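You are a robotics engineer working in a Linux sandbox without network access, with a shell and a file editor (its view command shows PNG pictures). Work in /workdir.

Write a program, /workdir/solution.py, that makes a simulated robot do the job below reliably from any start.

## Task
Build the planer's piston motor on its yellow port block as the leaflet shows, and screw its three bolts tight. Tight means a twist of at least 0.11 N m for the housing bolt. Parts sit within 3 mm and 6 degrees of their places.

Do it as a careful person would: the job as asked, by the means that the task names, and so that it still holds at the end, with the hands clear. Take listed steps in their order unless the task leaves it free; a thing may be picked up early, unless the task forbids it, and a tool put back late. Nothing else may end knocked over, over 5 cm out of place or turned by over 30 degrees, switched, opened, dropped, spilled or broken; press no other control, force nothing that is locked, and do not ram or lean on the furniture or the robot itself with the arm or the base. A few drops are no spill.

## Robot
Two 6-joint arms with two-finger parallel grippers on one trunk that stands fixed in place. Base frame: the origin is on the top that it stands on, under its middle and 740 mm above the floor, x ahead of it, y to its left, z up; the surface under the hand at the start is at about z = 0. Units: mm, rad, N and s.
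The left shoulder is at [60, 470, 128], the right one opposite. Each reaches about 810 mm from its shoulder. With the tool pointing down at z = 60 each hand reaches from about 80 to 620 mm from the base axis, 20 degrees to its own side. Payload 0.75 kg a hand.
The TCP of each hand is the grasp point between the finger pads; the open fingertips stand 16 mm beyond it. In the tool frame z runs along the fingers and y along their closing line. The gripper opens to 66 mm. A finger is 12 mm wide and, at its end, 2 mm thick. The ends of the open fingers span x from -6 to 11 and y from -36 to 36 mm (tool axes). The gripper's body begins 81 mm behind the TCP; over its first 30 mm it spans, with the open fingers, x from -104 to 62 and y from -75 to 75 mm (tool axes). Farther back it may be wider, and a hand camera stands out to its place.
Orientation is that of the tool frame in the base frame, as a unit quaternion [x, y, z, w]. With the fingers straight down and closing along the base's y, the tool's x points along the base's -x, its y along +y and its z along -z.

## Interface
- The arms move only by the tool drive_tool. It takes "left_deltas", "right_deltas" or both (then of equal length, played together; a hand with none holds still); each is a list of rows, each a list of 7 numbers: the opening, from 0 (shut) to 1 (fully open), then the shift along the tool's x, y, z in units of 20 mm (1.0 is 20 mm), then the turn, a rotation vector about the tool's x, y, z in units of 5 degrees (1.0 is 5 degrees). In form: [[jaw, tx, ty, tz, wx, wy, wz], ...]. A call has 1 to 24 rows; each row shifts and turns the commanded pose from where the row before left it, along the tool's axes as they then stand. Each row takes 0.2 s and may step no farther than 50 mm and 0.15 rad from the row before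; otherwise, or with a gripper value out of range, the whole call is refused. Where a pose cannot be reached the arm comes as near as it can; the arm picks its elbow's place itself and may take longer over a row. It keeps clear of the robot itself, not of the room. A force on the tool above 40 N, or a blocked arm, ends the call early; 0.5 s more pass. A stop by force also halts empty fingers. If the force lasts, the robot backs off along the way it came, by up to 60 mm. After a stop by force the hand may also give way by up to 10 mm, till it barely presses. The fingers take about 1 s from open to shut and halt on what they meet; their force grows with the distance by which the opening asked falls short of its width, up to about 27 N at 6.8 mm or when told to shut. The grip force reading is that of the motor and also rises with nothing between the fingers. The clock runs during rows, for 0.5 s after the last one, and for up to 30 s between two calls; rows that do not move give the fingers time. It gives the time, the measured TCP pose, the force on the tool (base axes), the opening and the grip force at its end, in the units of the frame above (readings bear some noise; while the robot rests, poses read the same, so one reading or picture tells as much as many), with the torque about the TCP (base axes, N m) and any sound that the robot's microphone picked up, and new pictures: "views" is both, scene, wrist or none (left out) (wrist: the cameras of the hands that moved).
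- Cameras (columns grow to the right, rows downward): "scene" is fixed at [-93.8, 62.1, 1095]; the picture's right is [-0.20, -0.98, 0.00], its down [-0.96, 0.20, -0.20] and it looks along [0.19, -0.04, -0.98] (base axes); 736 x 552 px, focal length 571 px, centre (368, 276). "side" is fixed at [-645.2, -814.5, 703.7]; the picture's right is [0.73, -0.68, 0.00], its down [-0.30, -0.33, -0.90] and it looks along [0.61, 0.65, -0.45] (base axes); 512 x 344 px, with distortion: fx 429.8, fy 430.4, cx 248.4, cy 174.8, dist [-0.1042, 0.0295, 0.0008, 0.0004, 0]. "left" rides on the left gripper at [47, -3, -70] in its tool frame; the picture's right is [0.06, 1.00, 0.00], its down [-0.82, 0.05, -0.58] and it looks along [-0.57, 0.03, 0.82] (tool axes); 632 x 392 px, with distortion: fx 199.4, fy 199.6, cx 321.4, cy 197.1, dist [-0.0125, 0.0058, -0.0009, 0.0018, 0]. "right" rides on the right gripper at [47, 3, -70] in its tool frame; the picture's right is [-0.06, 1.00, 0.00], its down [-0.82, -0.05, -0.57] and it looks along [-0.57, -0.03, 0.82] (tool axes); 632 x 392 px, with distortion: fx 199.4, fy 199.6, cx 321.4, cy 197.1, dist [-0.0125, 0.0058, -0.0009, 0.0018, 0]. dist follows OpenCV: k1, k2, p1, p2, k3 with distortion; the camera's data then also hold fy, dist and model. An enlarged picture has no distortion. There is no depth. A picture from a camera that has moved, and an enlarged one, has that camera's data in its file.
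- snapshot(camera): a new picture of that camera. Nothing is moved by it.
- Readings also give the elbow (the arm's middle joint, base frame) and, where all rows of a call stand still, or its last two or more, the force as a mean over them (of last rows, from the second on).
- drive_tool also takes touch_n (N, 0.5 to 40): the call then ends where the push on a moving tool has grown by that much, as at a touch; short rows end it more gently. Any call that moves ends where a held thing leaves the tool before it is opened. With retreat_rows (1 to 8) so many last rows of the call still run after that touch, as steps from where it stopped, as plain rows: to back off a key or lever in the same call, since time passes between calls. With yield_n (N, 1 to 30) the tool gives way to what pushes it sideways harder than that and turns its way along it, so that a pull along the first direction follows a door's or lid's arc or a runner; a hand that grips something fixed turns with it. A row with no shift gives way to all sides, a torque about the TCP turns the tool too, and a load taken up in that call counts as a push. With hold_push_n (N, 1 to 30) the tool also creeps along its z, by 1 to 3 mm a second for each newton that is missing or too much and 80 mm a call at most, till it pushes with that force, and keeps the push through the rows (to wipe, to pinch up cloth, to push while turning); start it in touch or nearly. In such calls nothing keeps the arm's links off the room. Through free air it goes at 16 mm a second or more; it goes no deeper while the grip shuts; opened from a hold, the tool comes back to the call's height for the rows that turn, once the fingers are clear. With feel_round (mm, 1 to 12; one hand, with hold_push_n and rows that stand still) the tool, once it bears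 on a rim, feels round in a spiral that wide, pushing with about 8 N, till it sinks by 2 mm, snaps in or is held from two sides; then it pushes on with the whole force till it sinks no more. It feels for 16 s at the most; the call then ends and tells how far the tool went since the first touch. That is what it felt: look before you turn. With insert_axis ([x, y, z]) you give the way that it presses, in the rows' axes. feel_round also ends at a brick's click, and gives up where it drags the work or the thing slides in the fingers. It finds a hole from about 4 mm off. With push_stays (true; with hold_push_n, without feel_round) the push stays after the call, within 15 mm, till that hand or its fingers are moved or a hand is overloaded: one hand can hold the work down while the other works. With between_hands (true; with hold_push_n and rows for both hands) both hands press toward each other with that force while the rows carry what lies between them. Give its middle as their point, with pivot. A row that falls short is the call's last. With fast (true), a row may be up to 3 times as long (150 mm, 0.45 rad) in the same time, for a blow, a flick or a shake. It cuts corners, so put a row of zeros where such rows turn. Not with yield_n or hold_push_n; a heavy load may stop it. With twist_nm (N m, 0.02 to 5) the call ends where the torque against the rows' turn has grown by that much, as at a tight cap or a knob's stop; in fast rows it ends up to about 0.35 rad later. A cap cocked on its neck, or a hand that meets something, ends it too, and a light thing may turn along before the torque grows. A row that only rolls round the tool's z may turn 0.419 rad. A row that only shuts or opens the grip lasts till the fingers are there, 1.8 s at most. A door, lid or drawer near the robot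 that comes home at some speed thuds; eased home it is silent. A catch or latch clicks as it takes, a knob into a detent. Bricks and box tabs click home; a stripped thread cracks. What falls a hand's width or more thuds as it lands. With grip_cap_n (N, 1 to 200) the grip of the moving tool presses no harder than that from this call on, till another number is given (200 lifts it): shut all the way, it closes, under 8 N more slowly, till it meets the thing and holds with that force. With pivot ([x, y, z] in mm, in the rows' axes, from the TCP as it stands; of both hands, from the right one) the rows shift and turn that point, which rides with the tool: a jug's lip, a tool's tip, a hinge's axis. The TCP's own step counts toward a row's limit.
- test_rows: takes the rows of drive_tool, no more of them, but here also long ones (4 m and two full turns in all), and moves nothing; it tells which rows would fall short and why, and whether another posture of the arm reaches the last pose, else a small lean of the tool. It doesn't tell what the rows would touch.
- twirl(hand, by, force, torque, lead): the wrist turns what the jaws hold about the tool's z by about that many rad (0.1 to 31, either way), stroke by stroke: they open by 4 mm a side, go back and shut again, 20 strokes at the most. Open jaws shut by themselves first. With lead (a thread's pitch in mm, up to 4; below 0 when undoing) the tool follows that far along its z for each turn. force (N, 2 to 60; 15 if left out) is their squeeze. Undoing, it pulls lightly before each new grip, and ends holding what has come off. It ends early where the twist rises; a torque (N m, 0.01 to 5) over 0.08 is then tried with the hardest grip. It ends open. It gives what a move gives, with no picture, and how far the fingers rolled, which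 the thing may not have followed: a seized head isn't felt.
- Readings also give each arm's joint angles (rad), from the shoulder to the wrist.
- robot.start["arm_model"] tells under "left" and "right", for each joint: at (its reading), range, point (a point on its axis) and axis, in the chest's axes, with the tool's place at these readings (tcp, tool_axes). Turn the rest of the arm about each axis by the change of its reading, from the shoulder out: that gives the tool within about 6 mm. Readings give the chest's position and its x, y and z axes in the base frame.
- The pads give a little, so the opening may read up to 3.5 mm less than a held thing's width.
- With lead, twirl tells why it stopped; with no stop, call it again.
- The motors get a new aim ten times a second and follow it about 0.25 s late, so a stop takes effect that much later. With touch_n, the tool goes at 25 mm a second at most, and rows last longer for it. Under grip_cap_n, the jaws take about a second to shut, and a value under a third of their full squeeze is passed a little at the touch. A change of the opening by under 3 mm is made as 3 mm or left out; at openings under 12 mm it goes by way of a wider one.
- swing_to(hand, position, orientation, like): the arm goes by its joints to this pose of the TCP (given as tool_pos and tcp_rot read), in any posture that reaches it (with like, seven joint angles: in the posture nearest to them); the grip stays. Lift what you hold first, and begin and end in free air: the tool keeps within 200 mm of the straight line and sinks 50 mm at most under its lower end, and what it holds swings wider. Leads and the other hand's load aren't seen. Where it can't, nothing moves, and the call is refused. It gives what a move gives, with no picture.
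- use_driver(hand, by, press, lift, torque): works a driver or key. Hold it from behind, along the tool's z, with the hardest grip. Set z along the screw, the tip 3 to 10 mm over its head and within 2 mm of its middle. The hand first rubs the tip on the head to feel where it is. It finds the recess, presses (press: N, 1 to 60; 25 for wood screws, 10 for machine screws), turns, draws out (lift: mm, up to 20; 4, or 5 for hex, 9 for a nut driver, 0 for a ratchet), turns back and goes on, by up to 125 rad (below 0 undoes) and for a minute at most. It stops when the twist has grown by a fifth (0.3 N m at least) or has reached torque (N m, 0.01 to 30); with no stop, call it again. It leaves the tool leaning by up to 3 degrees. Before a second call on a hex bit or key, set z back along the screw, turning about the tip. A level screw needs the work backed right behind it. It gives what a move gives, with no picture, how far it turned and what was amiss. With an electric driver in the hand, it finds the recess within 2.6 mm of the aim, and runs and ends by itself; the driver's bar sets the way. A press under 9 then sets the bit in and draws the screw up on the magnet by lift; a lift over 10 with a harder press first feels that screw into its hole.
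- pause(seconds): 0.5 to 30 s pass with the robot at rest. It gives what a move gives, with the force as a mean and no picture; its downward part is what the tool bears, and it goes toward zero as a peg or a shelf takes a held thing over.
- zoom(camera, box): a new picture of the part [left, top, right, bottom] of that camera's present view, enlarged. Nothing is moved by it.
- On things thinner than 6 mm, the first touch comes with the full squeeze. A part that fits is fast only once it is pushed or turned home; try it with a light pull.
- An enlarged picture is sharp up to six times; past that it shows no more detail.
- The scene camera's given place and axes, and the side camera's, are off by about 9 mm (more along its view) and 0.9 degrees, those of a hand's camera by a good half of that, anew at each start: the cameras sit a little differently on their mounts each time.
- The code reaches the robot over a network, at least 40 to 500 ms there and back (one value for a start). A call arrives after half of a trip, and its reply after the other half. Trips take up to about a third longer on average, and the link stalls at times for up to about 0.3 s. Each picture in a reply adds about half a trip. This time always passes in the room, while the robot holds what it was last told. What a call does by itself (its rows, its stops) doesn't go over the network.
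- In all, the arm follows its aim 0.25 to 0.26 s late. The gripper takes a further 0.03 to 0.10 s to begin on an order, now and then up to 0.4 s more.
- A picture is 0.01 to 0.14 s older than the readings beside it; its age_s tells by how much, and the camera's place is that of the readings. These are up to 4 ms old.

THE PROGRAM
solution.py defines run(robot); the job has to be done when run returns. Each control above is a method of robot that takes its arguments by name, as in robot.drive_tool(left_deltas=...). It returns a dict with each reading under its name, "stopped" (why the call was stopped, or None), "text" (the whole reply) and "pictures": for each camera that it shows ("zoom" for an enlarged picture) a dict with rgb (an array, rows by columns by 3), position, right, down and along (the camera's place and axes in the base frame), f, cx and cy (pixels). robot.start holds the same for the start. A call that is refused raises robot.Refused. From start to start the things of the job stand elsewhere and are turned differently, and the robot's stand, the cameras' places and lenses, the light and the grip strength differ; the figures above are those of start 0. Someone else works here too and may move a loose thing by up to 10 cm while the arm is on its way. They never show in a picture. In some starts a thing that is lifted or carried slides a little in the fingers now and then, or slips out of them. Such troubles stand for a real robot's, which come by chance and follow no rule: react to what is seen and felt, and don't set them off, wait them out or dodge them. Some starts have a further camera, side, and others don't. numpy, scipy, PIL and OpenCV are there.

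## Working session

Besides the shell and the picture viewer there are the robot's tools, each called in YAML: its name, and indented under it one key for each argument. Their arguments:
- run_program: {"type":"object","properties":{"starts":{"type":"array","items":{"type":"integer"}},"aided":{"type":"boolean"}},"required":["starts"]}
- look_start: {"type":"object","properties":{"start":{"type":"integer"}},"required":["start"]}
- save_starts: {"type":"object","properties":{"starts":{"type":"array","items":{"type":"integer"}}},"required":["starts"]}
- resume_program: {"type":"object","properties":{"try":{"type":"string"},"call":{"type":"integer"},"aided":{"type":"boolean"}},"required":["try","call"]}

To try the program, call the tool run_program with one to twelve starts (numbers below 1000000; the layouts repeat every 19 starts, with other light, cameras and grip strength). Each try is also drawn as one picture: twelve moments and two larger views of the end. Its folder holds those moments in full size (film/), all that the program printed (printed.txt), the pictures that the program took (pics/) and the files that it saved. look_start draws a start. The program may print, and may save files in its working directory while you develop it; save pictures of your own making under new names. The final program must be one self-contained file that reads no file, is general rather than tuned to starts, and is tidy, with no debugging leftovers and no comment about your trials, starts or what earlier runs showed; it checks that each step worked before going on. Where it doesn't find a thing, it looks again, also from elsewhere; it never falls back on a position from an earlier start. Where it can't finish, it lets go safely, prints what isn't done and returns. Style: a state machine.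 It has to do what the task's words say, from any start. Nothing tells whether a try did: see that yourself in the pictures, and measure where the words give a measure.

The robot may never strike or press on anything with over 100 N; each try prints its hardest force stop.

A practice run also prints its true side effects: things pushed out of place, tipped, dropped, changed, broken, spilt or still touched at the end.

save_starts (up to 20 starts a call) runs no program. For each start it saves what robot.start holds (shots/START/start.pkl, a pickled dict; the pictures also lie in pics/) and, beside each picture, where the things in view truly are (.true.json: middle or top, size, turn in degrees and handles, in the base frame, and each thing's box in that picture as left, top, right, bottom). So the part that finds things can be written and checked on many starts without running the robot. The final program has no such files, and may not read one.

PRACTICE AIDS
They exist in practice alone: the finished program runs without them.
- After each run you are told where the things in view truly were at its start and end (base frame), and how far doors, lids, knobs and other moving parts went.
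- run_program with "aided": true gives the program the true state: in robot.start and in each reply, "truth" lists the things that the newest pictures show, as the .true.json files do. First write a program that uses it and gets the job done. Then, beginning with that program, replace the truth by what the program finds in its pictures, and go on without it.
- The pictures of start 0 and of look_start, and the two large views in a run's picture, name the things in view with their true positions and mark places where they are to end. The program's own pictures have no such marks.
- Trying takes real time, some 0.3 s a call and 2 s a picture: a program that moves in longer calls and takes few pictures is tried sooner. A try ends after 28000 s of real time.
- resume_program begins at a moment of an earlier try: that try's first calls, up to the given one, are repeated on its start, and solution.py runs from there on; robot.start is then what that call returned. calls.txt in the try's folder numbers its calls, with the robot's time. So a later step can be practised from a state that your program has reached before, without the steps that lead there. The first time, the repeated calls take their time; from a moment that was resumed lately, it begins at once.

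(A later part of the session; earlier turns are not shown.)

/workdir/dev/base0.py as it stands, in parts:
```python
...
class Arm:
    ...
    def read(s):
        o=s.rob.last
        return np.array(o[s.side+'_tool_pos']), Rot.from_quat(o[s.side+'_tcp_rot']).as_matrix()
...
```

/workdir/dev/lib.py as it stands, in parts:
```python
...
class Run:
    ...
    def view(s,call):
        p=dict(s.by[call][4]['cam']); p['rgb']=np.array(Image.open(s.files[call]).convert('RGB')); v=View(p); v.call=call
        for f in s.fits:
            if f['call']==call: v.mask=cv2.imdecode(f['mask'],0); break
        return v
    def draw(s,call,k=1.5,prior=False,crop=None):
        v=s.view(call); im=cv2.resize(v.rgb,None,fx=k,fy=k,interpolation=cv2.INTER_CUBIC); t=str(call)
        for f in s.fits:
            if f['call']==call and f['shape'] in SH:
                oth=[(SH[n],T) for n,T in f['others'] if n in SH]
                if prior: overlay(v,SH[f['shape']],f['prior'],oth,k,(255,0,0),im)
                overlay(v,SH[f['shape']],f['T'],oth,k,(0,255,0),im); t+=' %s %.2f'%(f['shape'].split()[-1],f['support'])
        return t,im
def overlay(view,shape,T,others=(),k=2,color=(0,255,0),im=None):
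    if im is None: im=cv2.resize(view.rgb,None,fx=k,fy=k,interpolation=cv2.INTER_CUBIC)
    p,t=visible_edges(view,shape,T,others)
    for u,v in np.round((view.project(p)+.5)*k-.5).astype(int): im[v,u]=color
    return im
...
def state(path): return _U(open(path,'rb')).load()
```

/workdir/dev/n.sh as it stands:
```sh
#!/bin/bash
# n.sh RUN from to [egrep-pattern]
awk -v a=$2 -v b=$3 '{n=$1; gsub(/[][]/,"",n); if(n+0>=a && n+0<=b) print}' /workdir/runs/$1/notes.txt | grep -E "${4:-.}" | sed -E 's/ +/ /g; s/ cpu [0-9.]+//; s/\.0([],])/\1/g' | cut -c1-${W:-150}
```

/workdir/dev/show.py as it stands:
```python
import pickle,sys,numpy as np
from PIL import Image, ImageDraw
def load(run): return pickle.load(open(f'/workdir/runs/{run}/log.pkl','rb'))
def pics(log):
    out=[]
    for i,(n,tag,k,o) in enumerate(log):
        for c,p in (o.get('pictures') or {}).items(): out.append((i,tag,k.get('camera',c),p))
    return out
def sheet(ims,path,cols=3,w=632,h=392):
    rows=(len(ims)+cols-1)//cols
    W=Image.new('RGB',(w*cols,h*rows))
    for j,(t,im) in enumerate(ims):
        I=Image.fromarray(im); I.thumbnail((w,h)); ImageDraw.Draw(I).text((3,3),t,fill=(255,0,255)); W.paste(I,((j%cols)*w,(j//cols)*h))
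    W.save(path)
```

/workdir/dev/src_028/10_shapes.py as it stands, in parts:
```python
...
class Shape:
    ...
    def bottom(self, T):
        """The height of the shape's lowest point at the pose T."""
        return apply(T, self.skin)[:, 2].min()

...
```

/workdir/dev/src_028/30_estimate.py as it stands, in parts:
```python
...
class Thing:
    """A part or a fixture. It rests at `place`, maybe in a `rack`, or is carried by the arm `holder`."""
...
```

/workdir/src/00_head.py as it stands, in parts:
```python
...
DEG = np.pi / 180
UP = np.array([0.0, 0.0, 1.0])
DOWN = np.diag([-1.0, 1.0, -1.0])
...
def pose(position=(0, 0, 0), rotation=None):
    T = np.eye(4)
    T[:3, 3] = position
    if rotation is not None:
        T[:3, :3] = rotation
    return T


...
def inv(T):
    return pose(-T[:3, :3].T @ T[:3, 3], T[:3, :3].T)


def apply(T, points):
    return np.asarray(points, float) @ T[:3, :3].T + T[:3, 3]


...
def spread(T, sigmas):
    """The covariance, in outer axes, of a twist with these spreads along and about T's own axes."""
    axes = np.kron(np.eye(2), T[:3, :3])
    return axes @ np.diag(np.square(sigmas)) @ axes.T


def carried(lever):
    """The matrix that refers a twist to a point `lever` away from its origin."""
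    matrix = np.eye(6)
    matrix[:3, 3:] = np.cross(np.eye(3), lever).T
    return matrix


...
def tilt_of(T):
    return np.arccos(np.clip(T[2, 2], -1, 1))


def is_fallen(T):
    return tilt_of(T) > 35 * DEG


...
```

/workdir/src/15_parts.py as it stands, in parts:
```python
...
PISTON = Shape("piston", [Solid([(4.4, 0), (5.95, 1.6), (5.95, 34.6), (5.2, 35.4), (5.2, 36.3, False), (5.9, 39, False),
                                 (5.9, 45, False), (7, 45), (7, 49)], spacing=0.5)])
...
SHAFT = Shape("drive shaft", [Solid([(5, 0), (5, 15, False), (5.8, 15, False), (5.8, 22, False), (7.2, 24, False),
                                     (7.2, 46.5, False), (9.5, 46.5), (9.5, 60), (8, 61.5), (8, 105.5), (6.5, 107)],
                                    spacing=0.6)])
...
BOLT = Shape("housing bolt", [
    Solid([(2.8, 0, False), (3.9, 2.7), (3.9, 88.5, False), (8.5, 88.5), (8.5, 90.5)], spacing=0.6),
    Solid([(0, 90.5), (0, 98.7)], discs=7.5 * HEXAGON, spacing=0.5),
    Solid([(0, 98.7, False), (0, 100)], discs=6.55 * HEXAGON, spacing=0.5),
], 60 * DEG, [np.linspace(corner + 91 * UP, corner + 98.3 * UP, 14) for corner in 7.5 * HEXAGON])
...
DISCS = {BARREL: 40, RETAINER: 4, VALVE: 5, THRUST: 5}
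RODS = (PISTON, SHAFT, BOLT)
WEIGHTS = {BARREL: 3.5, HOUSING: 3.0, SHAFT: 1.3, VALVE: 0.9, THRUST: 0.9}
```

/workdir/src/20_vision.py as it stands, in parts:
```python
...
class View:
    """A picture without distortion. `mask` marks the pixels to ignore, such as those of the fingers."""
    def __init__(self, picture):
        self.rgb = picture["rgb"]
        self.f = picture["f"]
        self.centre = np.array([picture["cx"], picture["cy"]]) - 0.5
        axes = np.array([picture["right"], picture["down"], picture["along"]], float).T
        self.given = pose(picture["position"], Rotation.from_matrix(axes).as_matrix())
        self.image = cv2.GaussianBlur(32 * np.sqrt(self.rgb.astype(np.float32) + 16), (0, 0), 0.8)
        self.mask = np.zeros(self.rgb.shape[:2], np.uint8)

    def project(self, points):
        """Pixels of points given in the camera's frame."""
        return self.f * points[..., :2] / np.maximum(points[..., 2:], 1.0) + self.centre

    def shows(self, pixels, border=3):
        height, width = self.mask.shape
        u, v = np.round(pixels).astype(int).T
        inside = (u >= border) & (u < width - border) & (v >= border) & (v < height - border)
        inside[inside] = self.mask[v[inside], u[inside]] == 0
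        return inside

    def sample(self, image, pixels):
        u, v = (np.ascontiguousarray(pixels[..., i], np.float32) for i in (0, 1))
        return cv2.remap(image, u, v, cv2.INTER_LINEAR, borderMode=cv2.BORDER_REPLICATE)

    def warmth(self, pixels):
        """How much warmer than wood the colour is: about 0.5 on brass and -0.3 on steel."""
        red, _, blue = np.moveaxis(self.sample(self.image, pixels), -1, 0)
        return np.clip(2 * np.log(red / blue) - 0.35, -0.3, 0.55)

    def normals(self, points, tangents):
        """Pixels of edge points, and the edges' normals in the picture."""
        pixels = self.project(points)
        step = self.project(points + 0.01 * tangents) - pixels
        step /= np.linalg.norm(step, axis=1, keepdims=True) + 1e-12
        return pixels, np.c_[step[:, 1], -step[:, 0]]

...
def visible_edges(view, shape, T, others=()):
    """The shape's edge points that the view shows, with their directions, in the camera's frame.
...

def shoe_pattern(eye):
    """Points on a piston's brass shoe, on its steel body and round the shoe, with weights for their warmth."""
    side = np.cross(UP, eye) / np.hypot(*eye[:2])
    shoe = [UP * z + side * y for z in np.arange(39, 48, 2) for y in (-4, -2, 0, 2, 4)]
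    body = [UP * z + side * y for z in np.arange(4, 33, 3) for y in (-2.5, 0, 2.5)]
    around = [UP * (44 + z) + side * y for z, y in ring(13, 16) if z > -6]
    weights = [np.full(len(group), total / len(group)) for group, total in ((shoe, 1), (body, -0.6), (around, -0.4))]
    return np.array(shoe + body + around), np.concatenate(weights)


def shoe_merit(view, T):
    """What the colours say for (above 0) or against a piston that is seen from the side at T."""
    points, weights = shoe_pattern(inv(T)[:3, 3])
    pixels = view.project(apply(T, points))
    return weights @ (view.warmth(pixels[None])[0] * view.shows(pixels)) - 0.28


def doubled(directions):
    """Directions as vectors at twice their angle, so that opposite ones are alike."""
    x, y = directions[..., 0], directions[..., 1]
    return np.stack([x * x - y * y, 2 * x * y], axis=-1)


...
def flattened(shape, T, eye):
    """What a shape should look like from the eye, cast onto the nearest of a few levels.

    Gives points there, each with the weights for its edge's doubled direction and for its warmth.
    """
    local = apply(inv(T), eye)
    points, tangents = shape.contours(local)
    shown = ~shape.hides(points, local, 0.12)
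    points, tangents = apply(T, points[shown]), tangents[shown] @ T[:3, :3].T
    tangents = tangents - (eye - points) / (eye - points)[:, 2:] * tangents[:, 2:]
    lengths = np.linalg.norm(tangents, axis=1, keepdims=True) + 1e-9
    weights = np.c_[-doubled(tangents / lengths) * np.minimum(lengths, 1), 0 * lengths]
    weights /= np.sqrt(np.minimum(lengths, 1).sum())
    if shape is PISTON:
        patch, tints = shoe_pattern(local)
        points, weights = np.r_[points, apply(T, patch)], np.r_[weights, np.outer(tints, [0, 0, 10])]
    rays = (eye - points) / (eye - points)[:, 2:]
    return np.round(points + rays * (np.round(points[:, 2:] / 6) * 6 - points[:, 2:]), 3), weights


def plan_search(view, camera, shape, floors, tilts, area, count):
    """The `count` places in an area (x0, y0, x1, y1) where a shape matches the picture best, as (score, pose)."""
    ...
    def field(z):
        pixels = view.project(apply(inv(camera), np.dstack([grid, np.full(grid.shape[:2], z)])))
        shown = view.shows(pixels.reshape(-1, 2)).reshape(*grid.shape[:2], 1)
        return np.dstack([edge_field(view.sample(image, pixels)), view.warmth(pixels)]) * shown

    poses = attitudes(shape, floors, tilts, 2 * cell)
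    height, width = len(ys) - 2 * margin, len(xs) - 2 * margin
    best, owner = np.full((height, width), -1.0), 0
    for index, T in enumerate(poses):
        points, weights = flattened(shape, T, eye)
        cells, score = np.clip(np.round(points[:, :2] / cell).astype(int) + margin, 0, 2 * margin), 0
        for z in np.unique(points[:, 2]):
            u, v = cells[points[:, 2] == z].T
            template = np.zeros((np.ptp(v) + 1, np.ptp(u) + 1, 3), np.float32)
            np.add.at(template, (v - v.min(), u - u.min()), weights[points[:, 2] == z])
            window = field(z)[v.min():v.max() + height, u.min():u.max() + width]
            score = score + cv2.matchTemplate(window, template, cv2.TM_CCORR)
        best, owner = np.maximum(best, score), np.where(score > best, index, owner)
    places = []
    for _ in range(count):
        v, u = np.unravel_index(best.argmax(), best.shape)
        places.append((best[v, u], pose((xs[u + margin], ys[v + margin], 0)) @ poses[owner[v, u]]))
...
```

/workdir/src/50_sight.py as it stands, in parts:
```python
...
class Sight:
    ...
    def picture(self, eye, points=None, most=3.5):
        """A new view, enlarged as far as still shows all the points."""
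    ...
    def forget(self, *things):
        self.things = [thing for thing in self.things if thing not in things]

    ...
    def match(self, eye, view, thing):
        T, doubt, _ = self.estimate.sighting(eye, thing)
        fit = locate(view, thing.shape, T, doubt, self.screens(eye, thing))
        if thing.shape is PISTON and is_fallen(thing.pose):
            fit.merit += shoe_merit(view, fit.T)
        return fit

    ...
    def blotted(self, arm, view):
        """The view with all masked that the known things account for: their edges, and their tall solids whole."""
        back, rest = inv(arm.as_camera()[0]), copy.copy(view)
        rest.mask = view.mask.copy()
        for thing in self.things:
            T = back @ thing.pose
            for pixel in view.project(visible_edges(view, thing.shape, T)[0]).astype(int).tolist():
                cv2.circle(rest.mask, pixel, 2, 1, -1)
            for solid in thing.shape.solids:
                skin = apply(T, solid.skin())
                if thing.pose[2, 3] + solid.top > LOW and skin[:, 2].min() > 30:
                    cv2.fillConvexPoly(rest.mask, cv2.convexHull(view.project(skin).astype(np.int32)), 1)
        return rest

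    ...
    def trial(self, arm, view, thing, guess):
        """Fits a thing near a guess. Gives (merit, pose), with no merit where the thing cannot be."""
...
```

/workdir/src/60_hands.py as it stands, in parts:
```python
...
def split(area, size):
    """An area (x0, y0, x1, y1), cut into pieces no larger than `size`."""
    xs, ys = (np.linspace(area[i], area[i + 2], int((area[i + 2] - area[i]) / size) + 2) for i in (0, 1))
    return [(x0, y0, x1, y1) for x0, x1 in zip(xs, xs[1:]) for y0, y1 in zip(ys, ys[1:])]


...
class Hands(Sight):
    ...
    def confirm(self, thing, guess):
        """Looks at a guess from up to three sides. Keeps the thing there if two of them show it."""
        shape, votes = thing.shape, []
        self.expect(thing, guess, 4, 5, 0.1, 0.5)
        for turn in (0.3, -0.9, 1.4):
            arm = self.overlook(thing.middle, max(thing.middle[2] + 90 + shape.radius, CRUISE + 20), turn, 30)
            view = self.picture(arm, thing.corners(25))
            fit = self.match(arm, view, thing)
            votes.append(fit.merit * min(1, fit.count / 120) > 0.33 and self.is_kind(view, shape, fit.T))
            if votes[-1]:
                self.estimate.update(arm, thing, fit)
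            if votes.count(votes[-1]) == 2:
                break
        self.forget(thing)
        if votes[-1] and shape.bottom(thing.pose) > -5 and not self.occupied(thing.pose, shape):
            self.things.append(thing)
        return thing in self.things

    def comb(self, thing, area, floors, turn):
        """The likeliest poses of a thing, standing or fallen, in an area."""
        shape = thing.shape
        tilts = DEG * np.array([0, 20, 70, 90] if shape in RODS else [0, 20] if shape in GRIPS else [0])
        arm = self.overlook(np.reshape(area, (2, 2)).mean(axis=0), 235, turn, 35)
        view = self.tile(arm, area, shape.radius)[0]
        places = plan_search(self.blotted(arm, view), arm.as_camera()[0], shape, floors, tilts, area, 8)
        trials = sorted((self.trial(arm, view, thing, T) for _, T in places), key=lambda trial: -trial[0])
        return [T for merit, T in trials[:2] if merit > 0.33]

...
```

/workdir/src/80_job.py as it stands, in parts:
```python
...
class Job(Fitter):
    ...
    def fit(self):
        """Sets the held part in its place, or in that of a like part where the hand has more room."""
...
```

```bash
cd /workdir/dev; cat d1.py; python3 - <<'E'
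from lib import *
a=Run('029_start1'); b=Run('029_start2')
items=[('s1 %d'%c,a.view(c).rgb) for c in (84,88,92)]+[b.draw(c,1) for c in (88,92,157,161,165)]+[Run('029_start0').draw(97,1)]
sheet(items,'/workdir/pics/c1.png',3,560,348)
E
cd ..;  W=170 dev/n.sh 029_start2 84 92 | grep "fit housing"; W=170 dev/n.sh 029_start2 158 168 | grep "fit housing"
```

```text
from lib import *
r=Run(sys.argv[1]); k=float(sys.argv[2])
ims=[r.draw(int(c),k) if not c.startswith('r') else (c,cv2.resize(r.view(int(c[1:])).rgb,None,fx=k,fy=k,interpolation=cv2.INTER_CUBIC)) for c in sys.argv[3:]]
sheet(ims,'/workdir/pics/c1.png',2 if len(ims)>1 else 1,int(632*k),int(392*k))
[84] fit housing bolt f 379 sup 0.61 mer 0.58 d [13.92 4.19 1.6 ] [ 5.83 -8.85 -32.72] chi 2.7
[84] fit housing bolt f 379 sup 0.46 mer 0.44 d [-6.7 -1.14 -6.55] [-1.47 4.03 9.72] chi 2.4
[84] fit housing bolt f 379 sup 0.50 mer 0.50 d [-1.57 1.47 1.17] [ 0.23 2.01 18.62] chi 0.9
[84] fit housing bolt f 379 sup 0.46 mer 0.45 d [-1.46 3.48 -0.16] [ 0.39 0.46 19.52] chi 1.2
[84] fit housing bolt f 379 sup 0.37 mer 0.36 d [-3.17 0.89 4.25] [-0.2 4.99 15.01] chi 1.8
[84] fit housing bolt f 379 sup 0.47 mer 0.46 d [ 7.36 1.74 -4.7 ] [ 3.05 -7.39 -4.47] chi 2.1
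[84] fit housing bolt f 379 sup 0.41 mer 0.41 d [-0.88 0.05 0.91] [-0.31 0.83 41.61] chi 1.5
[84] fit housing bolt f 379 sup 0.62 mer 0.52 d [ 16.01 1.65 -12.71] [ 2.21 -10.57 -33.13] chi 4.9
[88] fit housing bolt f 627 sup 0.44 mer 0.44 d [ 7.62 -1.74 -0.43] [ 0. -0.55 5.29] chi 1.5
[92] fit housing bolt f 598 sup 0.37 mer 0.36 d [ 1.49 -1.29 -1.16] [-0.39 -0.81 -0.59] chi 2.0
[161] fit housing bolt f 688 sup 0.43 mer 0.42 d [-5.92 -1.66 0.01] [ 0.06 3.69 30.33] chi 1.4
[165] fit housing bolt f 691 sup 0.49 mer 0.46 d [-0.74 0.57 -0.37] [ -0.26 1.58 -22. ] chi 2.4
[168] fit housing bolt f 649 sup 0.29 mer 0.20 d [ 4.4 9.9 -0.73] [ 2.48 -1.85 1.61] chi 4.8
```

View /workdir/pics/c1.png

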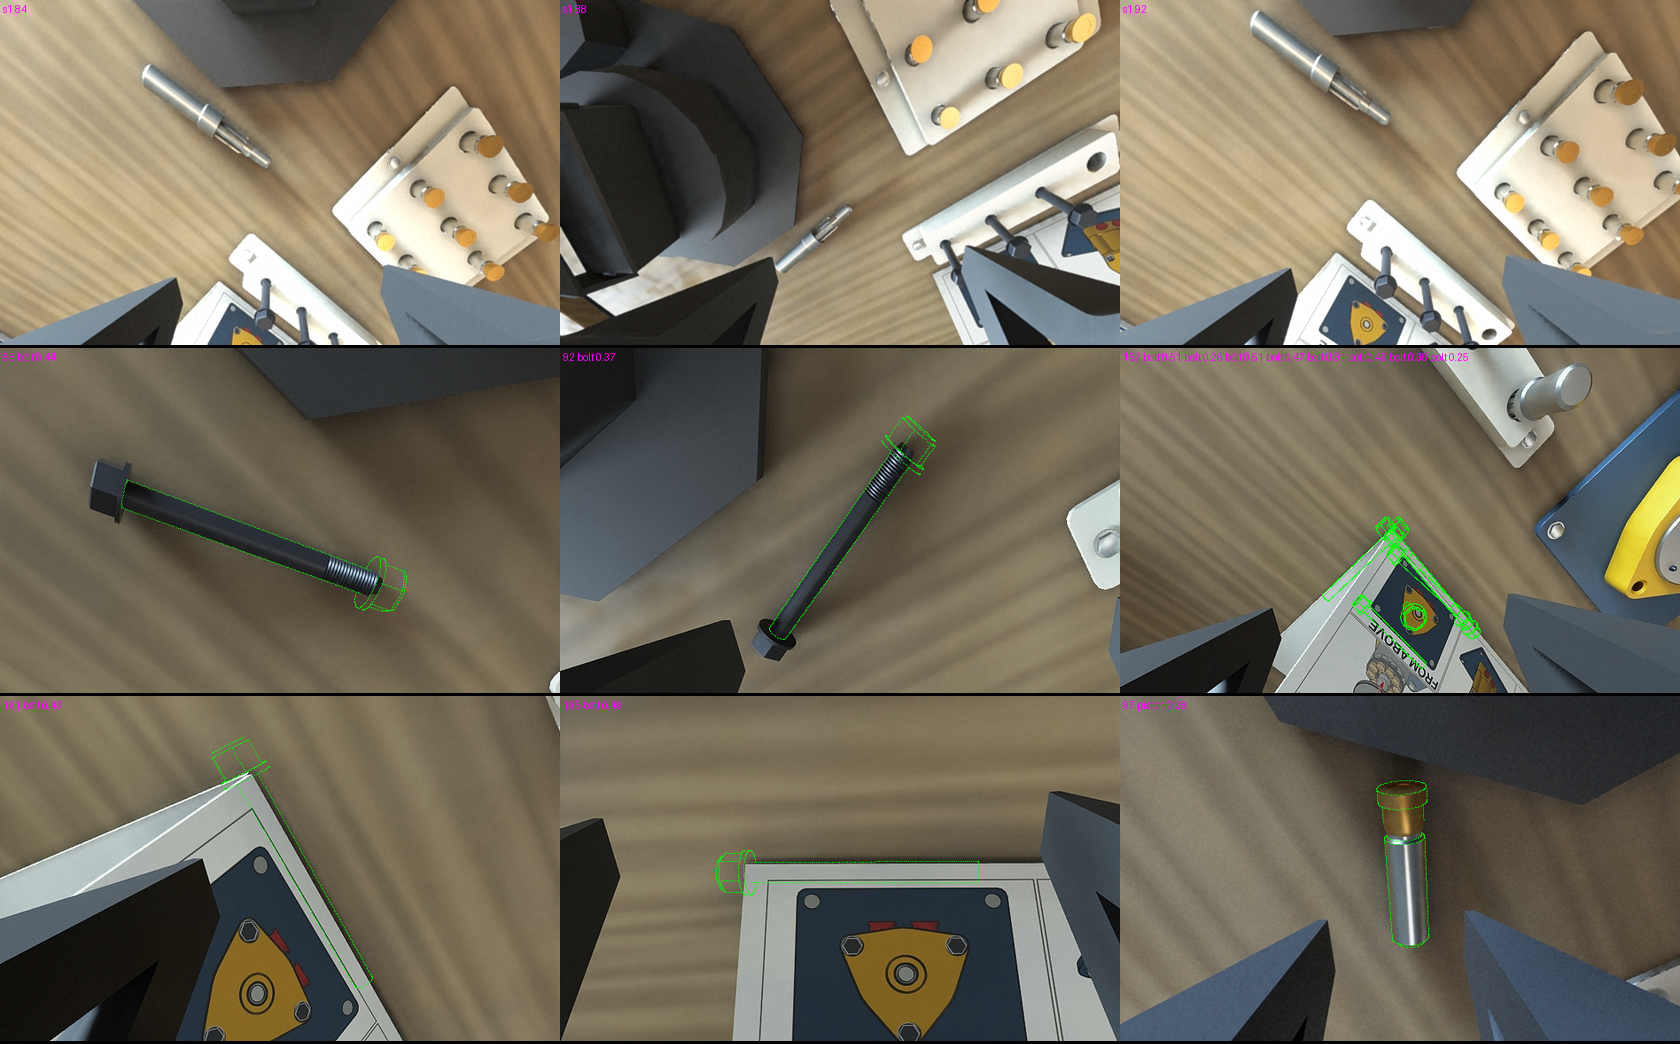

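```bash
cd /workdir; W=170 dev/n.sh 029_start1 83 84 | grep -v truth; cd dev; cat > f8.py <<'E'
from lib import *
cv2.setNumThreads(1)
def setup(run,call):
    r=Run(run); j=state(glob.glob(r.dir+'/state_*laid0.pkl')[0]); arm=j.arms[1]
    f=max([f for f in r.fits if f['call']==call-1],key=lambda f:f['support']); F=[t for t in j.fixtures if t.shape.name==f['shape']][0]
    cam=F.pose@inv(f['T']); return r,j,cam,r.view(call)
class Eye:
    def __init__(s,T): s.T=T
    def as_camera(s): return s.T,np.eye(6)
if __name__=='__main__':
    r,j,cam,v=setup('029_start1',84); j.forget(j.shaft); b=j.blotted(Eye(cam),v)
    P=plan_search(b,cam,SHAFT,[0,18],DEG*np.array([0,20,70,90]),(70,-460,270,-260),8)
    im=cv2.resize(v.rgb,None,fx=2,fy=2); im[cv2.resize(b.mask,None,fx=2,fy=2)>0]//=2
    for i,(s,T) in enumerate(P):
        print('%.1f'%s,apply(T,SHAFT.middle),tilt_of(T)/DEG,np.arctan2(T[1,2],T[0,2])/DEG)
        if i<3: overlay(v,SHAFT,inv(cam)@T,(),2,[(0,255,0),(255,0,0),(0,0,255)][i],im)
    Image.fromarray(im).save('/workdir/pics/c1.png')
E
python3 f8.py
```

```text
[83] fit piston tray f 196 sup 0.77 mer 0.77 d [-0.15 0.27 -0.17] [ 0.04 -0.04 0.11] chi 0.4
[83] fit bolt stand f 196 sup 0.68 mer 0.68 d [-0.13 -0.4 1.45] [-0.03 -0.09 0.03] chi 1.0
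[84] fit drive shaft f 375 sup 0.26 mer 0.26 d [ 1.57 -2.35 -0.37] [ -2.9 1.48 -11.71] chi 1.0
[84] fit drive shaft f 375 sup 0.27 mer 0.26 d [-6.99 0.02 1.99] [2.43 4.28 7.4 ] chi 1.5
[84] fit drive shaft f 375 sup 0.27 mer 0.26 d [-7.23 -1.5 2.15] [-1.89 4.63 16.3 ] chi 1.4
[84] fit drive shaft f 375 sup 0.24 mer 0.23 d [ 2.97 -0.62 -0.53] [ 1.18 0.01 21.95] chi 1.2
[84] fit drive shaft f 375 sup 0.19 mer 0.18 d [-0.93 -1.94 -1.66] [-3.47 0.96 7.13] chi 0.9
[84] fit drive shaft f 375 sup 0.13 mer 0.13 d [ 2.15 -1.4 1.38] [-1.61 -1.4 2.99] chi 0.7
[84] fit drive shaft f 375 sup 0.29 mer 0.29 d [ 0.25 0.16 -3.06] [ 0.03 1.05 -1.61] chi 1.0
[84] fit drive shaft f 375 sup 0.12 mer 0.12 d [ 1.65 5.64 -0.75] [ 2.98 -2.49 -11.87] chi 1.2
[84] COMB [ 70. -460. 270. -260.] 0 []
8.4 [ 182.73 -419.88    9.18] 90.0 90.03622494912938
7.8 [ 106.3  -297.59   27.18] 90.0 -3.947655882988376
6.8 [  92.93 -293.77    9.18] 90.0 -179.92755010174128
6.6 [ 180.82 -404.59   27.18] 90.0 90.03622494912938
6.6 [ 165.54 -419.88   40.84] 70.0 -94.33238600823714
6.4 [ 163.62 -406.5    27.18] 90.0 -85.79876947310599
6.2 [ 165.54 -452.36   27.18] 90.0 -93.98388083211778
5.9 [ 163.62 -435.16   40.84] 70.0 -89.97717922148694
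```

View /workdir/pics/c1.png

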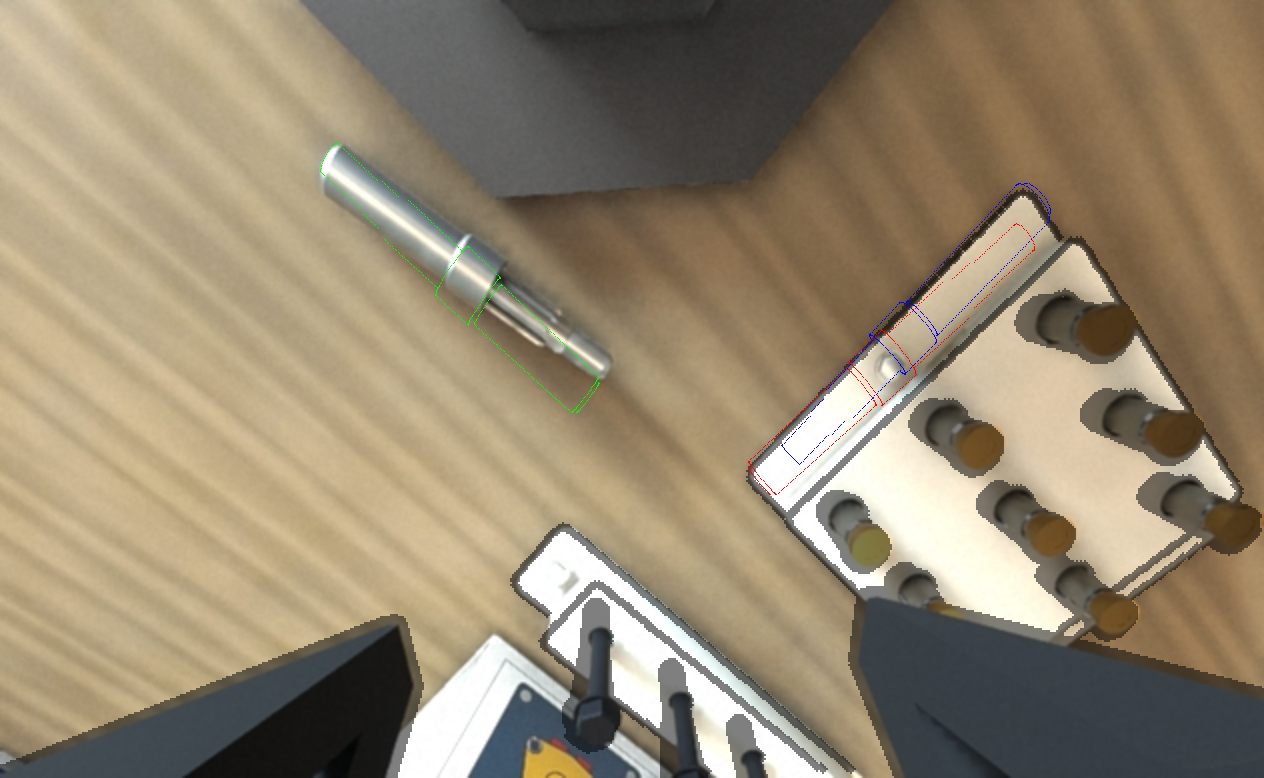

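```bash
cd /workdir; cat > dev/ed.py <<'E'
def sub(path,a,b):
    s=open(path).read(); assert s.count(a)==1,(path,a,s.count(a)); open(path,'w').write(s.replace(a,b))
def between(path,a,b,new):
    s=open(path).read(); i=s.index(a); j=s.index(b,i); open(path,'w').write(s[:i]+new+s[j:])
HD,SHP,P,V,FI,ES,A,S,H,F,J=['/workdir/src/%s.py'%n for n in '00_head 10_shapes 15_parts 20_vision 25_fingers 30_estimate 40_arm 50_sight 60_hands 70_fitting 80_job'.split()]
E
cd dev; python3 - <<'E'
from ed import *
between(V,'    def warmth(','    def normals(','''    def tints(self, pixels):
        """How much warmer than wood the colour is, and how much lighter than most of the picture."""
        red, green, blue = np.moveaxis(2 * np.log(self.sample(self.image, pixels)), -1, 0)
        return np.dstack([np.clip(red - blue - 0.35, -0.3, 0.55), np.clip(green - self.lightness, -0.8, 0.1)])

''')
sub(V,'''        self.mask = np.zeros(self.rgb.shape[:2], np.uint8)
''','''        self.lightness = 2 * np.log(np.median(self.image[::8, ::8, 1]))
        self.mask = np.zeros(self.rgb.shape[:2], np.uint8)
''')
between(V,'def shoe_pattern(','def doubled(','''def tint_pattern(shape, eye):
    """Points on a rod and beside it, as seen from the eye, with weights for their tints."""
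    side, points, weights = np.cross(UP, eye) / np.hypot(*eye[:2]), [], []
    for z0, z1, on, beside, tint in TINTS[shape][1]:
        for offsets, sign in (([on, 0.6 * on], 1), ([beside, beside + 2], -1)):
            patch = [UP * z + side * y for z in np.arange(z0, z1, 2) for y in np.r_[offsets, np.negative(offsets)]]
            points += patch
            weights += [np.multiply(tint, sign / len(patch))] * len(patch)
    return np.array(points), np.array(weights)


def tint_merit(view, shape, T):
    """What the colours say for (above 0) or against a rod that is seen from the side at T."""
    points, weights = tint_pattern(shape, inv(T)[:3, 3])
    pixels = view.project(apply(T, points))
    return (weights * view.tints(pixels[None])[0])[view.shows(pixels)].sum() - TINTS[shape][0]


''')
sub(V,'''    Gives points there, each with the weights for its edge's doubled direction and for its warmth.''','''    Gives points there, each with the weights for its edge's doubled direction and for its tints.''')
sub(V,'np.minimum(lengths, 1), 0 * lengths]','np.minimum(lengths, 1), np.zeros((len(points), 2))]')
sub(V,'''    if shape is PISTON:
        patch, tints = shoe_pattern(local)
        points, weights = np.r_[points, apply(T, patch)], np.r_[weights, np.outer(tints, [0, 0, 10])]
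''','''    if shape in RODS:
        patch, tints = tint_pattern(shape, local)
        points, weights = np.r_[points, apply(T, patch)], np.r_[weights, np.c_[0 * tints, 12 * tints]]
''')
sub(V,'view.warmth(pixels)]) * shown','view.tints(pixels)]) * shown'); sub(V,'np.ptp(u) + 1, 3), np.float32)','np.ptp(u) + 1, 4), np.float32)')
sub(P,'RODS = (PISTON, SHAFT, BOLT)\n','''RODS = (PISTON, SHAFT, BOLT)
# How a fallen rod stands out from what it lies on. First the contrast that says nothing either way, then
# stretches of the rod: from and to, offsets on it and beside it, and weights for being warmer and lighter.
TINTS = {PISTON: (0.28, [(39, 48, 4, 10, (1, 0)), (4, 33, 2.5, 9, (-0.6, 0))]),
         SHAFT: (0.0, [(3, 21, 3, 7.5, (-0.3, 0)), (63, 104, 5.5, 10.5, (-0.4, 0))]),
         BOLT: (0.25, [(21, 86, 2, 6.5, (0, -0.3)), (92, 99, 6, 10, (0, -0.5))])}
''')
sub(S,'''        if thing.shape is PISTON and is_fallen(thing.pose):
            fit.merit += shoe_merit(view, fit.T)
''','''        if thing.shape in RODS and is_fallen(thing.pose):
            fit.merit += tint_merit(view, thing.shape, fit.T)
''')
sub(H,'''        places = plan_search(self.blotted(arm, view), arm.as_camera()[0], shape, floors, tilts, area, 8)
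        trials = sorted((self.trial(arm, view, thing, T) for _, T in places), key=lambda trial: -trial[0])
''','''        places = [T for _, T in plan_search(self.blotted(arm, view), arm.as_camera()[0], shape, floors, tilts, area, 8)]
        places += [T @ pose(2 * shape.middle, DOWN) for T in places[:3] if is_fallen(T)]
        trials = sorted((self.trial(arm, view, thing, T) for T in places), key=lambda trial: -trial[0])
''')
sub(H,'shape.bottom(thing.pose) > -5 and','shape.bottom(thing.pose) > -9 and')
E
cat > f9.py <<'E'
from f8 import *
class S2(Sight):
    def __init__(s,things): s.things=things
    def expect(s,thing,T,shift,rise,lean,turn):
        thing.place=T; lever=carried(T[:3,:3]@-thing.shape.middle*np.sin(tilt_of(T)))
        s.doubt=lever@(np.diag(np.square([shift,shift,rise,0,0,0]))+spread(T,[0,0,0,lean,lean,turn]))@lever.T
        s.estimate=s
    def sighting(s,eye,thing):
        C=eye.T; ax=np.kron(np.eye(2),C[:3,:3].T); return inv(C)@thing.pose,ax@s.doubt@ax.T,None
def test(things,cam,v,shape,area,truth,name):
    s=S2(things); eye=Eye(cam); t=time.time(); th=Thing(shape)
    P=plan_search(s.blotted(eye,v),cam,shape,[0,18],DEG*np.array([0,20,70,90]),area,8); sc=[p[0] for p in P]; P=[T for _,T in P]
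    P+=[T@pose(2*shape.middle,DOWN) for T in P[:3] if is_fallen(T)]
    tr=sorted([(*s.trial(eye,v,th,T),i) for i,T in enumerate(P)],key=lambda x:-x[0])
    print(name,'sc',np.array(sc[:3]).round(1),' | '.join('#%d %.2f %s az%.0f t%.0f'%(i,m,np.round(apply(T,shape.middle)-truth).astype(int),np.arctan2(T[1,2],T[0,2])/DEG,tilt_of(T)/DEG) for m,T,i in tr[:3] if m>0),'%.0fs'%(time.time()-t),flush=True)
    return tr
if __name__=='__main__':
  if sys.argv[1]=='r':
    for run,call,area,tr in [('029_start1',84,(70,-460,270,-260),(183,-419,10)),('029_start1',88,(70,-460,270,-260),(183,-419,10)),('029_start1',92,(137,-400,293,-240),(183,-419,10)),('029_start1',143,(137,-80,293,80),(0,0,0)),('029_start1',112,(293,-400,450,-240),(0,0,0)),
        ('029_start2',84,(70,-460,270,-260),(188,-417,7)),('029_start2',96,(70,-460,270,-260),(188,-417,7)),('029_start2',124,(-20,-240,137,-80),(0,0,0)),('029_start2',145,(137,-400,293,-240),(188,-417,7)),('029_start2',157,(293,-240,450,-80),(0,0,0))]:
        r,j,cam,v=setup(run,call); part=j.shaft if '1' in run[-1] else j.bolts[2]; j.forget(part); test(j.things,cam,v,part.shape,area,tr,run[-1]+':%d'%call)
  D=[d for d in pickle.load(open('fallen.pkl','rb')) if d['pic']['f']<480]
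  for d in (D[:10] if sys.argv[1]=='r' else D[10:]):
    v=View(d['pic']); v.mask=d['mask']; things=[]
    for n,T in d['things']: t=Thing(SH[n]); t.place=T; things.append(t)
    c=d['cam']; mid=c[:3,3]-c[:3,2]*c[2,3]/c[2,2]; mid=np.clip(mid[:2],d['middle'][:2]-90,d['middle'][:2]+90)
    test(things,c,v,PISTON,(*(mid-100),*(mid+100)),d['middle'],'%d:%d'%(d['start'],d['call']))
E
(python3 f9.py r > /tmp/a0 2>&1 & python3 f9.py p > /tmp/a1 2>&1; wait); cat /tmp/a0 /tmp/a1
```

```text
1:84 sc [9.4 8.6 7.8] #8 0.51 [-5 -1 -2] az-82 t91 | #2 0.36 [-87 125   3] az177 t90 | #9 0.36 [-74 121   2] az177 t92 12s
1:88 sc [8.8 8.8 7.2] #8 0.41 [-5 -1  0] az-83 t90 | #1 0.32 [-75 128   4] az0 t89 | #0 0.30 [-5 -3 -1] az99 t98 13s
1:92 sc [6.9 6.7 6.7] #2 0.48 [-26 164  17] az-92 t88 | #0 0.47 [108 137  -2] az-92 t94 | #8 0.46 [108 137  -2] az91 t84 11s
1:143 sc [7.  6.8 6.6] #8 0.33 [299 -49  27] az-84 t109 | #9 0.31 [299 -80  25] az-86 t103 | #1 0.30 [299 -51  24] az92 t66 11s
1:112 sc [8.2 7.1 6.9] #3 0.46 [ 297 -246    8] az-91 t88 | #8 0.34 [ 340 -330    9] az-2 t90 | #0 0.33 [ 339 -330   10] az176 t89 11s
2:84 sc [14.6 11.6 10.6] #1 0.63 [ 2 -5  4] az-73 t76 | #8 0.45 [ 4 -9  1] az108 t95 | #9 0.32 [-2  3 12] az106 t113 14s
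2:96 sc [15.4 13.8 11.4] #0 0.84 [ 3 -8 -1] az-72 t87 | #1 0.80 [ 1 -4  2] az-72 t83 | #2 0.65 [-6 12 14] az-74 t71 14s
2:124 sc [8.3 7.7 7.6]  13s
2:145 sc [9.8 8.2 7.8] #9 0.31 [-4 16 -1] az-72 t90 13s
2:157 sc [11.1 10.5 10.1] #2 0.40 [ 363 -128   44] az96 t33 12s
1:506 sc [11.9  8.   8. ] #0 0.56 [-1  2 -1] az112 t85 | #3 0.43 [ 75 114  18] az-96 t70 | #1 0.32 [-26   7   5] az22 t73 16s
1:605 sc [12.5 11.2  7.9] #6 0.80 [167 -10  30] az-116 t32 | #5 0.78 [52 -5 17] az-80 t24 | #2 0.39 [ 9 30 -1] az-152 t88 15s
1:1506 sc [12.9 11.1 10.7] #2 0.49 [-12  -2   7] az-174 t75 | #6 0.44 [-101  128    8] az117 t65 | #4 0.39 [16 19  7] az-90 t74 15s
1:1539 sc [13.2 12.9 12.4] #1 0.51 [143  27  37] az-160 t25 | #0 0.46 [157  30  18] az-163 t30 | #3 0.42 [ 1  0 -2] az4 t81 15s
1:3305 sc [13.5 12.8 11.6] #1 0.60 [  3 125 -18] az116 t83 | #2 0.59 [  3 124 -17] az116 t84 | #0 0.58 [-1 -3  5] az129 t92 15s
1:3394 sc [14.2 12.4 12.3] #0 0.76 [-1  0 -2] az132 t88 | #1 0.55 [  2 127 -16] az113 t87 | #3 0.40 [  4 121  -9] az111 t76 15s
1:4532 sc [12.3 12.2  8.2] #1 0.62 [-1  0 -1] az140 t86 | #0 0.60 [ 0 29  0] az115 t87 | #6 0.55 [-1 -3 10] az143 t70 15s
1:4565 sc [13.7 11.3 10.5] #0 0.66 [-1  2 -1] az137 t93 | #2 0.51 [ 0 -2  9] az143 t67 | #1 0.44 [ 1 30 -1] az112 t87 15s
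3:329 sc [14.4 12.3 12. ] #0 0.50 [-3  0  0] az117 t88 | #5 0.50 [-5 34  0] az-100 t87 | #4 0.44 [-28  15   6] az1 t90 14s
3:395 sc [13.7 13.4 10.2] #0 0.90 [ 0  1 -1] az117 t86 | #2 0.41 [13 18  7] az-176 t59 14s
3:1443 sc [10.9 10.8  8.8] #0 0.85 [0 0 0] az-145 t92 | #7 0.76 [-92  21   3] az176 t2 | #6 0.72 [-85  85 -16] az-106 t88 16s
3:1476 sc [11.9  9.8  8.6] #0 0.43 [ 1 -3 -1] az-147 t91 | #2 0.41 [-23  -2 -26] az-55 t71 | #7 0.27 [ -1 101   4] az67 t29 15s
4:190 sc [12.9  8.5  8.3] #0 0.56 [0 1 0] az-2 t89 | #7 0.43 [34  5  7] az-151 t65 | #3 0.27 [21 10 17] az-117 t71 16s
4:226 sc [11.7  9.9  9. ] #6 0.67 [-62  60  15] az85 t74 | #0 0.57 [ 0 -2 -1] az-1 t86 | #2 0.57 [14 23  9] az-80 t91 16s
4:2251 sc [9.3 8.8 8. ] #5 0.64 [174  -5  16] az91 t86 | #1 0.33 [1 0 0] az6 t95 | #7 0.32 [112  -2  37] az-95 t16 14s
4:3431 sc [10.2  8.   7.9] #5 0.46 [127  68  19] az-102 t69 | #6 0.40 [126  65  18] az-101 t74 | #0 0.32 [-1  0  0] az70 t89 15s
4:3467 sc [12.3 11.1  9.8] #6 0.69 [124  -1  18] az85 t71 | #2 0.61 [185 -63   0] az-2 t88 | #4 0.51 [184 -54  17] az13 t64 15s
4:6453 sc [12.2 10.8 10. ] #0 0.65 [2 0 0] az16 t88 | #3 0.51 [25 60  5] az-11 t64 | #7 0.46 [-61  74  17] az-82 t22 15s
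4:6486 sc [13.1  9.5  9.5] #0 0.61 [1 0 0] az15 t87 | #2 0.54 [23 59  2] az-1 t91 | #4 0.48 [ 3 51 18] az-105 t23 16s
5:537 sc [11.4  8.5  8.3] #7 0.53 [-8 32  5] az-63 t64 | #4 0.49 [-17  19   9] az-18 t71 | #2 0.44 [-14  10   2] az38 t92 15s
5:570 sc [10.9  9.1  8.6] #6 0.61 [ -3 -22   1] az-68 t20 | #3 0.45 [-5 28  7] az-61 t67 | #0 0.40 [ 1  4 -1] az63 t18 14s
5:2204 sc [13.4  9.2  8.7] #0 0.84 [ 1 -2  2] az-108 t101 | #6 0.82 [35 13 18] az-116 t24 | #2 0.51 [ 92 -16   2] az-110 t92 15s
5:2293 sc [9.1 8.6 8.3] #2 0.35 [ 1 -1  3] az-107 t89 | #6 0.27 [ 85 179  -7] az39 t91 14s
5:5179 sc [11.2  9.6  9.5] #0 0.62 [0 0 1] az137 t90 | #2 0.39 [-3 29 -2] az-126 t86 | #4 0.37 [108 103  23] az82 t83 15s
7:224 sc [12.8 12.   9. ] #0 0.49 [0 4 1] az-160 t93 | #4 0.31 [-34 -10   1] az14 t94 14s
7:1522 sc [10.5  9.7  8.2] #3 0.41 [20 18  6] az-175 t66 | #1 0.40 [19  7 11] az158 t72 | #0 0.28 [-4  2  0] az62 t92 15s
7:1555 sc [11.6 11.3 11.3] #7 0.56 [149  71   1] az-78 t98 | #2 0.45 [ 1 -1  1] az68 t88 | #5 0.43 [149  31   5] az92 t86 14s
7:2647 sc [13.4  8.9  8.6] #6 0.56 [ 48 115  15] az-88 t75 | #0 0.53 [-1  1 -2] az119 t89 | #5 0.51 [ 48 115  16] az-95 t72 14s
7:2747 sc [11.1 10.6  9.3] #0 0.55 [ 1  1 -1] az119 t91 13s
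7:5112 sc [11.2  8.9  8.2] #0 0.90 [ 0 -1 -2] az108 t87 | #5 0.42 [-5 24 31] az-45 t18 | #2 0.37 [ 58 -10   0] az-44 t79 14s
7:5145 sc [12.2 10.8 10.2] #0 0.96 [ 0  1 -4] az108 t84 | #2 0.57 [ 64 -37  -9] az62 t90 | #3 0.55 [12 22  5] az-170 t87 14s
```

```bash
cd /workdir/dev; python3 - <<'E'
from ed import *
sub(S,'''            for pixel in view.project(visible_edges(view, thing.shape, T)[0]).astype(int).tolist():
                cv2.circle(rest.mask, pixel, 2, 1, -1)
''','''            points = visible_edges(view, thing.shape, T)[0]
            for pixel, depth in zip(view.project(points).astype(int).tolist(), points[:, 2]):
                cv2.circle(rest.mask, pixel, int(1.5 + 1.2 * view.f / depth), 1, -1)
''')
s=open('f9.py').read()
a=s.index('    P=plan_search'); b=s.index('    print(name')
s=s[:a]+'''    v=s.blotted(eye,v); P=plan_search(v,cam,shape,[0,18],DEG*np.array([0,90] if shape is PISTON else [0,20,70,90]),area,5); sc=[p[0] for p in P]
    if shape is not PISTON: P+=[(c,T@pose(2*shape.middle,DOWN)) for c,T in P[:3] if is_fallen(T)]
    tr=sorted([(*s.trial(eye,v,th,T),i) for i,(c,T) in enumerate(P)],key=lambda x:-(x[0]+P[x[2]][0]/12)*(x[0]>0))
'''+s[b:]
open('f9.py','w').write(s)
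E
(python3 f9.py r > /tmp/a0 2>&1 & python3 f9.py p > /tmp/a1 2>&1; wait); cat /tmp/a0 /tmp/a1
```

```text
1:84 sc [9.4 7.9 6.9] #5 0.51 [-5 -1 -2] az-82 t91 | #0 0.35 [-8 -2  0] az97 t89 | #1 0.30 [-73 128   5] az-2 t88 12s
1:88 sc [8.8 7.2 7.2] #5 0.41 [-5 -1  0] az-83 t90 | #0 0.30 [-5 -3 -1] az99 t98 | #1 0.27 [-76 130  16] az-4 t68 12s
1:92 sc [6.7 6.6 6.5] #5 0.54 [108 137  -2] az90 t85 | #1 0.48 [108 137  -3] az-92 t93 | #0 0.25 [ 85 102  62] az-12 t23 10s
1:143 sc [6.8 6.6 5.7] #5 0.33 [299 -49  27] az-84 t109 | #6 0.31 [299 -80  25] az-86 t103 | #0 0.30 [299 -51  24] az92 t66 10s
1:112 sc [8.2 7.1 6.9] #3 0.46 [ 297 -246    8] az-91 t88 | #5 0.34 [ 340 -330    9] az-2 t90 | #0 0.33 [ 339 -330   10] az176 t89 10s
2:84 sc [14.6 11.6 10.6] #5 0.45 [ 4 -9  1] az108 t95 | #1 0.63 [ 2 -5  4] az-73 t76 | #6 0.32 [-2  3 12] az106 t113 15s
2:96 sc [15.4 13.8 11.4] #0 0.84 [ 3 -8 -1] az-72 t87 | #1 0.80 [ 1 -4  2] az-72 t83 | #5 0.38 [ 2 -5 -1] az109 t88 15s
2:124 sc [8.5 7.7 7.6]  12s
2:145 sc [9.8 8.2 7.8] #6 0.31 [-4 16 -1] az-72 t90 11s
2:157 sc [11.1 10.5 10.1] #2 0.40 [ 363 -128   44] az96 t33 10s
1:506 sc [11.9  8.   7.7] #0 0.56 [-1  2 -1] az112 t85 | #1 0.30 [ 7 29 -1] az-146 t87 | #4 0.27 [ 75 124  10] az-82 t90 5s
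1:605 sc [12.5  9.1  7.9] #0 0.38 [-1 -1  0] az110 t87 | #2 0.39 [ 9 30 -1] az-152 t88 | #3 0.35 [10 28 -1] az-160 t91 5s
1:1506 sc [12.7 10.7  9.3] #0 0.40 [ 1  0 -1] az3 t88 | #2 0.45 [-12  -1  -1] az-176 t93 5s
1:1539 sc [12.4 11.8 10.5] #1 0.42 [ 1  0 -2] az4 t81 | #2 0.47 [146  29  17] az-110 t7 | #4 0.53 [167  53   0] az-64 t93 5s
1:3305 sc [13.2 12.8 11.6] #0 0.60 [-2 -1  1] az125 t90 | #1 0.60 [  3 125 -18] az116 t83 | #2 0.59 [  3 124 -17] az116 t84 5s
1:3394 sc [14.  12.4 11.9] #0 0.75 [0 0 1] az132 t89 | #1 0.55 [  2 127 -16] az113 t87 | #2 0.54 [-2 29  0] az-136 t103 5s
1:4532 sc [12.3 12.2  7.8] #0 0.60 [ 0 29  0] az115 t87 | #1 0.62 [-1  0 -1] az140 t86 | #4 0.36 [10 57 -1] az-153 t92 5s
1:4565 sc [13.7 11.3  8. ] #0 0.66 [-1  2 -1] az137 t93 | #1 0.44 [ 1 30 -1] az112 t87 | #2 0.32 [10 58  0] az-151 t88 5s
3:329 sc [13.8 11.7 11.4] #0 0.50 [-4  1  3] az117 t85 | #2 0.60 [-26  12   0] az23 t96 | #3 0.43 [-4 34 -1] az-104 t86 4s
3:395 sc [13.5 12.2  9.1] #0 0.88 [0 1 0] az118 t88 | #2 0.52 [ 9 17  1] az-180 t92 | #3 0.37 [-3 38  1] az-109 t89 4s
3:1443 sc [9.4 7.6 7.3] #0 0.44 [ 1 -1  0] az-149 t92 5s
3:1476 sc [10.6  8.2  6.2] #0 0.66 [-1  0  0] az-145 t90 | #4 0.57 [140 190 -33] az105 t91 5s
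4:190 sc [13.4  7.8  7.1] #0 0.68 [ 2 -1 -4] az-3 t82 | #1 0.32 [21 17 11] az-105 t96 | #2 0.31 [ 9 17 10] az-69 t90 5s
4:226 sc [11.8  9.1  8.2] #0 0.73 [ 0 -2 -2] az-1 t86 | #2 0.75 [-1  0  0] az-3 t89 | #1 0.37 [12 24  8] az-79 t93 5s
4:2251 sc [8.8 8.  7.1] #0 0.33 [1 0 0] az6 t95 5s
4:3431 sc [10.2  8.   7.8] #0 0.32 [-1  0  0] az70 t89 | #2 0.31 [ 3 -2  2] az81 t93 4s
4:3467 sc [12.3  9.6  9.1] #0 0.49 [ 3 -1  1] az77 t91 | #2 0.64 [185 -64   0] az-2 t88 | #1 0.26 [25 11 -1] az163 t101 5s
4:6453 sc [12.2  9.5  8.8] #0 0.35 [ 2 -1 -1] az16 t85 | #1 0.36 [25 61 -2] az-1 t90 | #4 0.30 [34  9  2] az-170 t88 5s
4:6486 sc [12.5  9.5  7.9] #0 0.46 [1 0 0] az15 t88 | #1 0.38 [25 60 -3] az-3 t87 5s
5:537 sc [10.5  8.5  8.1] #0 0.56 [1 0 1] az82 t87 | #4 0.37 [ 8 36 -1] az-103 t92 | #3 0.34 [6 5 0] az104 t90 4s
5:570 sc [9.3 8.5 6.7] #0 0.46 [ 0  1 -2] az81 t84 | #1 0.29 [ 9 -1 18] az9 t6 5s
5:2204 sc [12.8  8.4  7.2] #0 0.62 [ 1 -2  2] az-108 t101 | #2 0.28 [ 92 -16   1] az-111 t94 5s
5:2293 sc [8.2 7.8 7.8] #0 0.30 [103 167  -7] az89 t90 | #2 0.31 [ 2 -2  6] az-107 t90 | #1 0.31 [103 168  -8] az89 t89 5s
5:5179 sc [11.2  9.6  9.1] #0 0.62 [0 0 1] az137 t90 | #1 0.36 [-3 29  0] az-125 t90 | #2 0.35 [-27   1   0] az42 t91 5s
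7:224 sc [12.8  9.9  7.1] #0 0.49 [0 4 1] az-160 t93 | #1 0.38 [-22  11  -1] az-77 t89 | #2 0.31 [-34 -10   1] az14 t94 5s
7:1522 sc [10.4  8.   7.7] #0 0.27 [-3  2  0] az62 t92 | #2 0.31 [-7 29 -1] az-31 t96 | #3 0.27 [-13  23   0] az-11 t94 6s
7:1555 sc [11.3 11.2 11.2] #0 0.42 [1 0 0] az69 t87 | #3 0.43 [149  31   5] az92 t86 | #4 0.30 [28  6  3] az153 t94 5s
7:2647 sc [13.4  8.6  8.4] #0 0.57 [-1  1 -2] az119 t89 | #2 0.28 [-24   4  -2] az42 t89 5s
7:2747 sc [11.1 10.   7.1] #0 0.57 [ 1  1 -1] az119 t91 | #1 0.42 [ 7 28 -2] az-147 t94 | #4 0.26 [46 48  9] az87 t92 5s
7:5112 sc [10.1  7.5  7.3] #0 0.57 [ 0 -1 -2] az109 t88 | #1 0.31 [59 -8 -7] az-43 t92 5s
7:5145 sc [10.5 10.3 10.2] #0 0.55 [ 0  2 -6] az107 t87 | #2 0.50 [ 64 -38  -8] az63 t89 | #4 0.29 [ 93 -32  -3] az155 t95 5s
```

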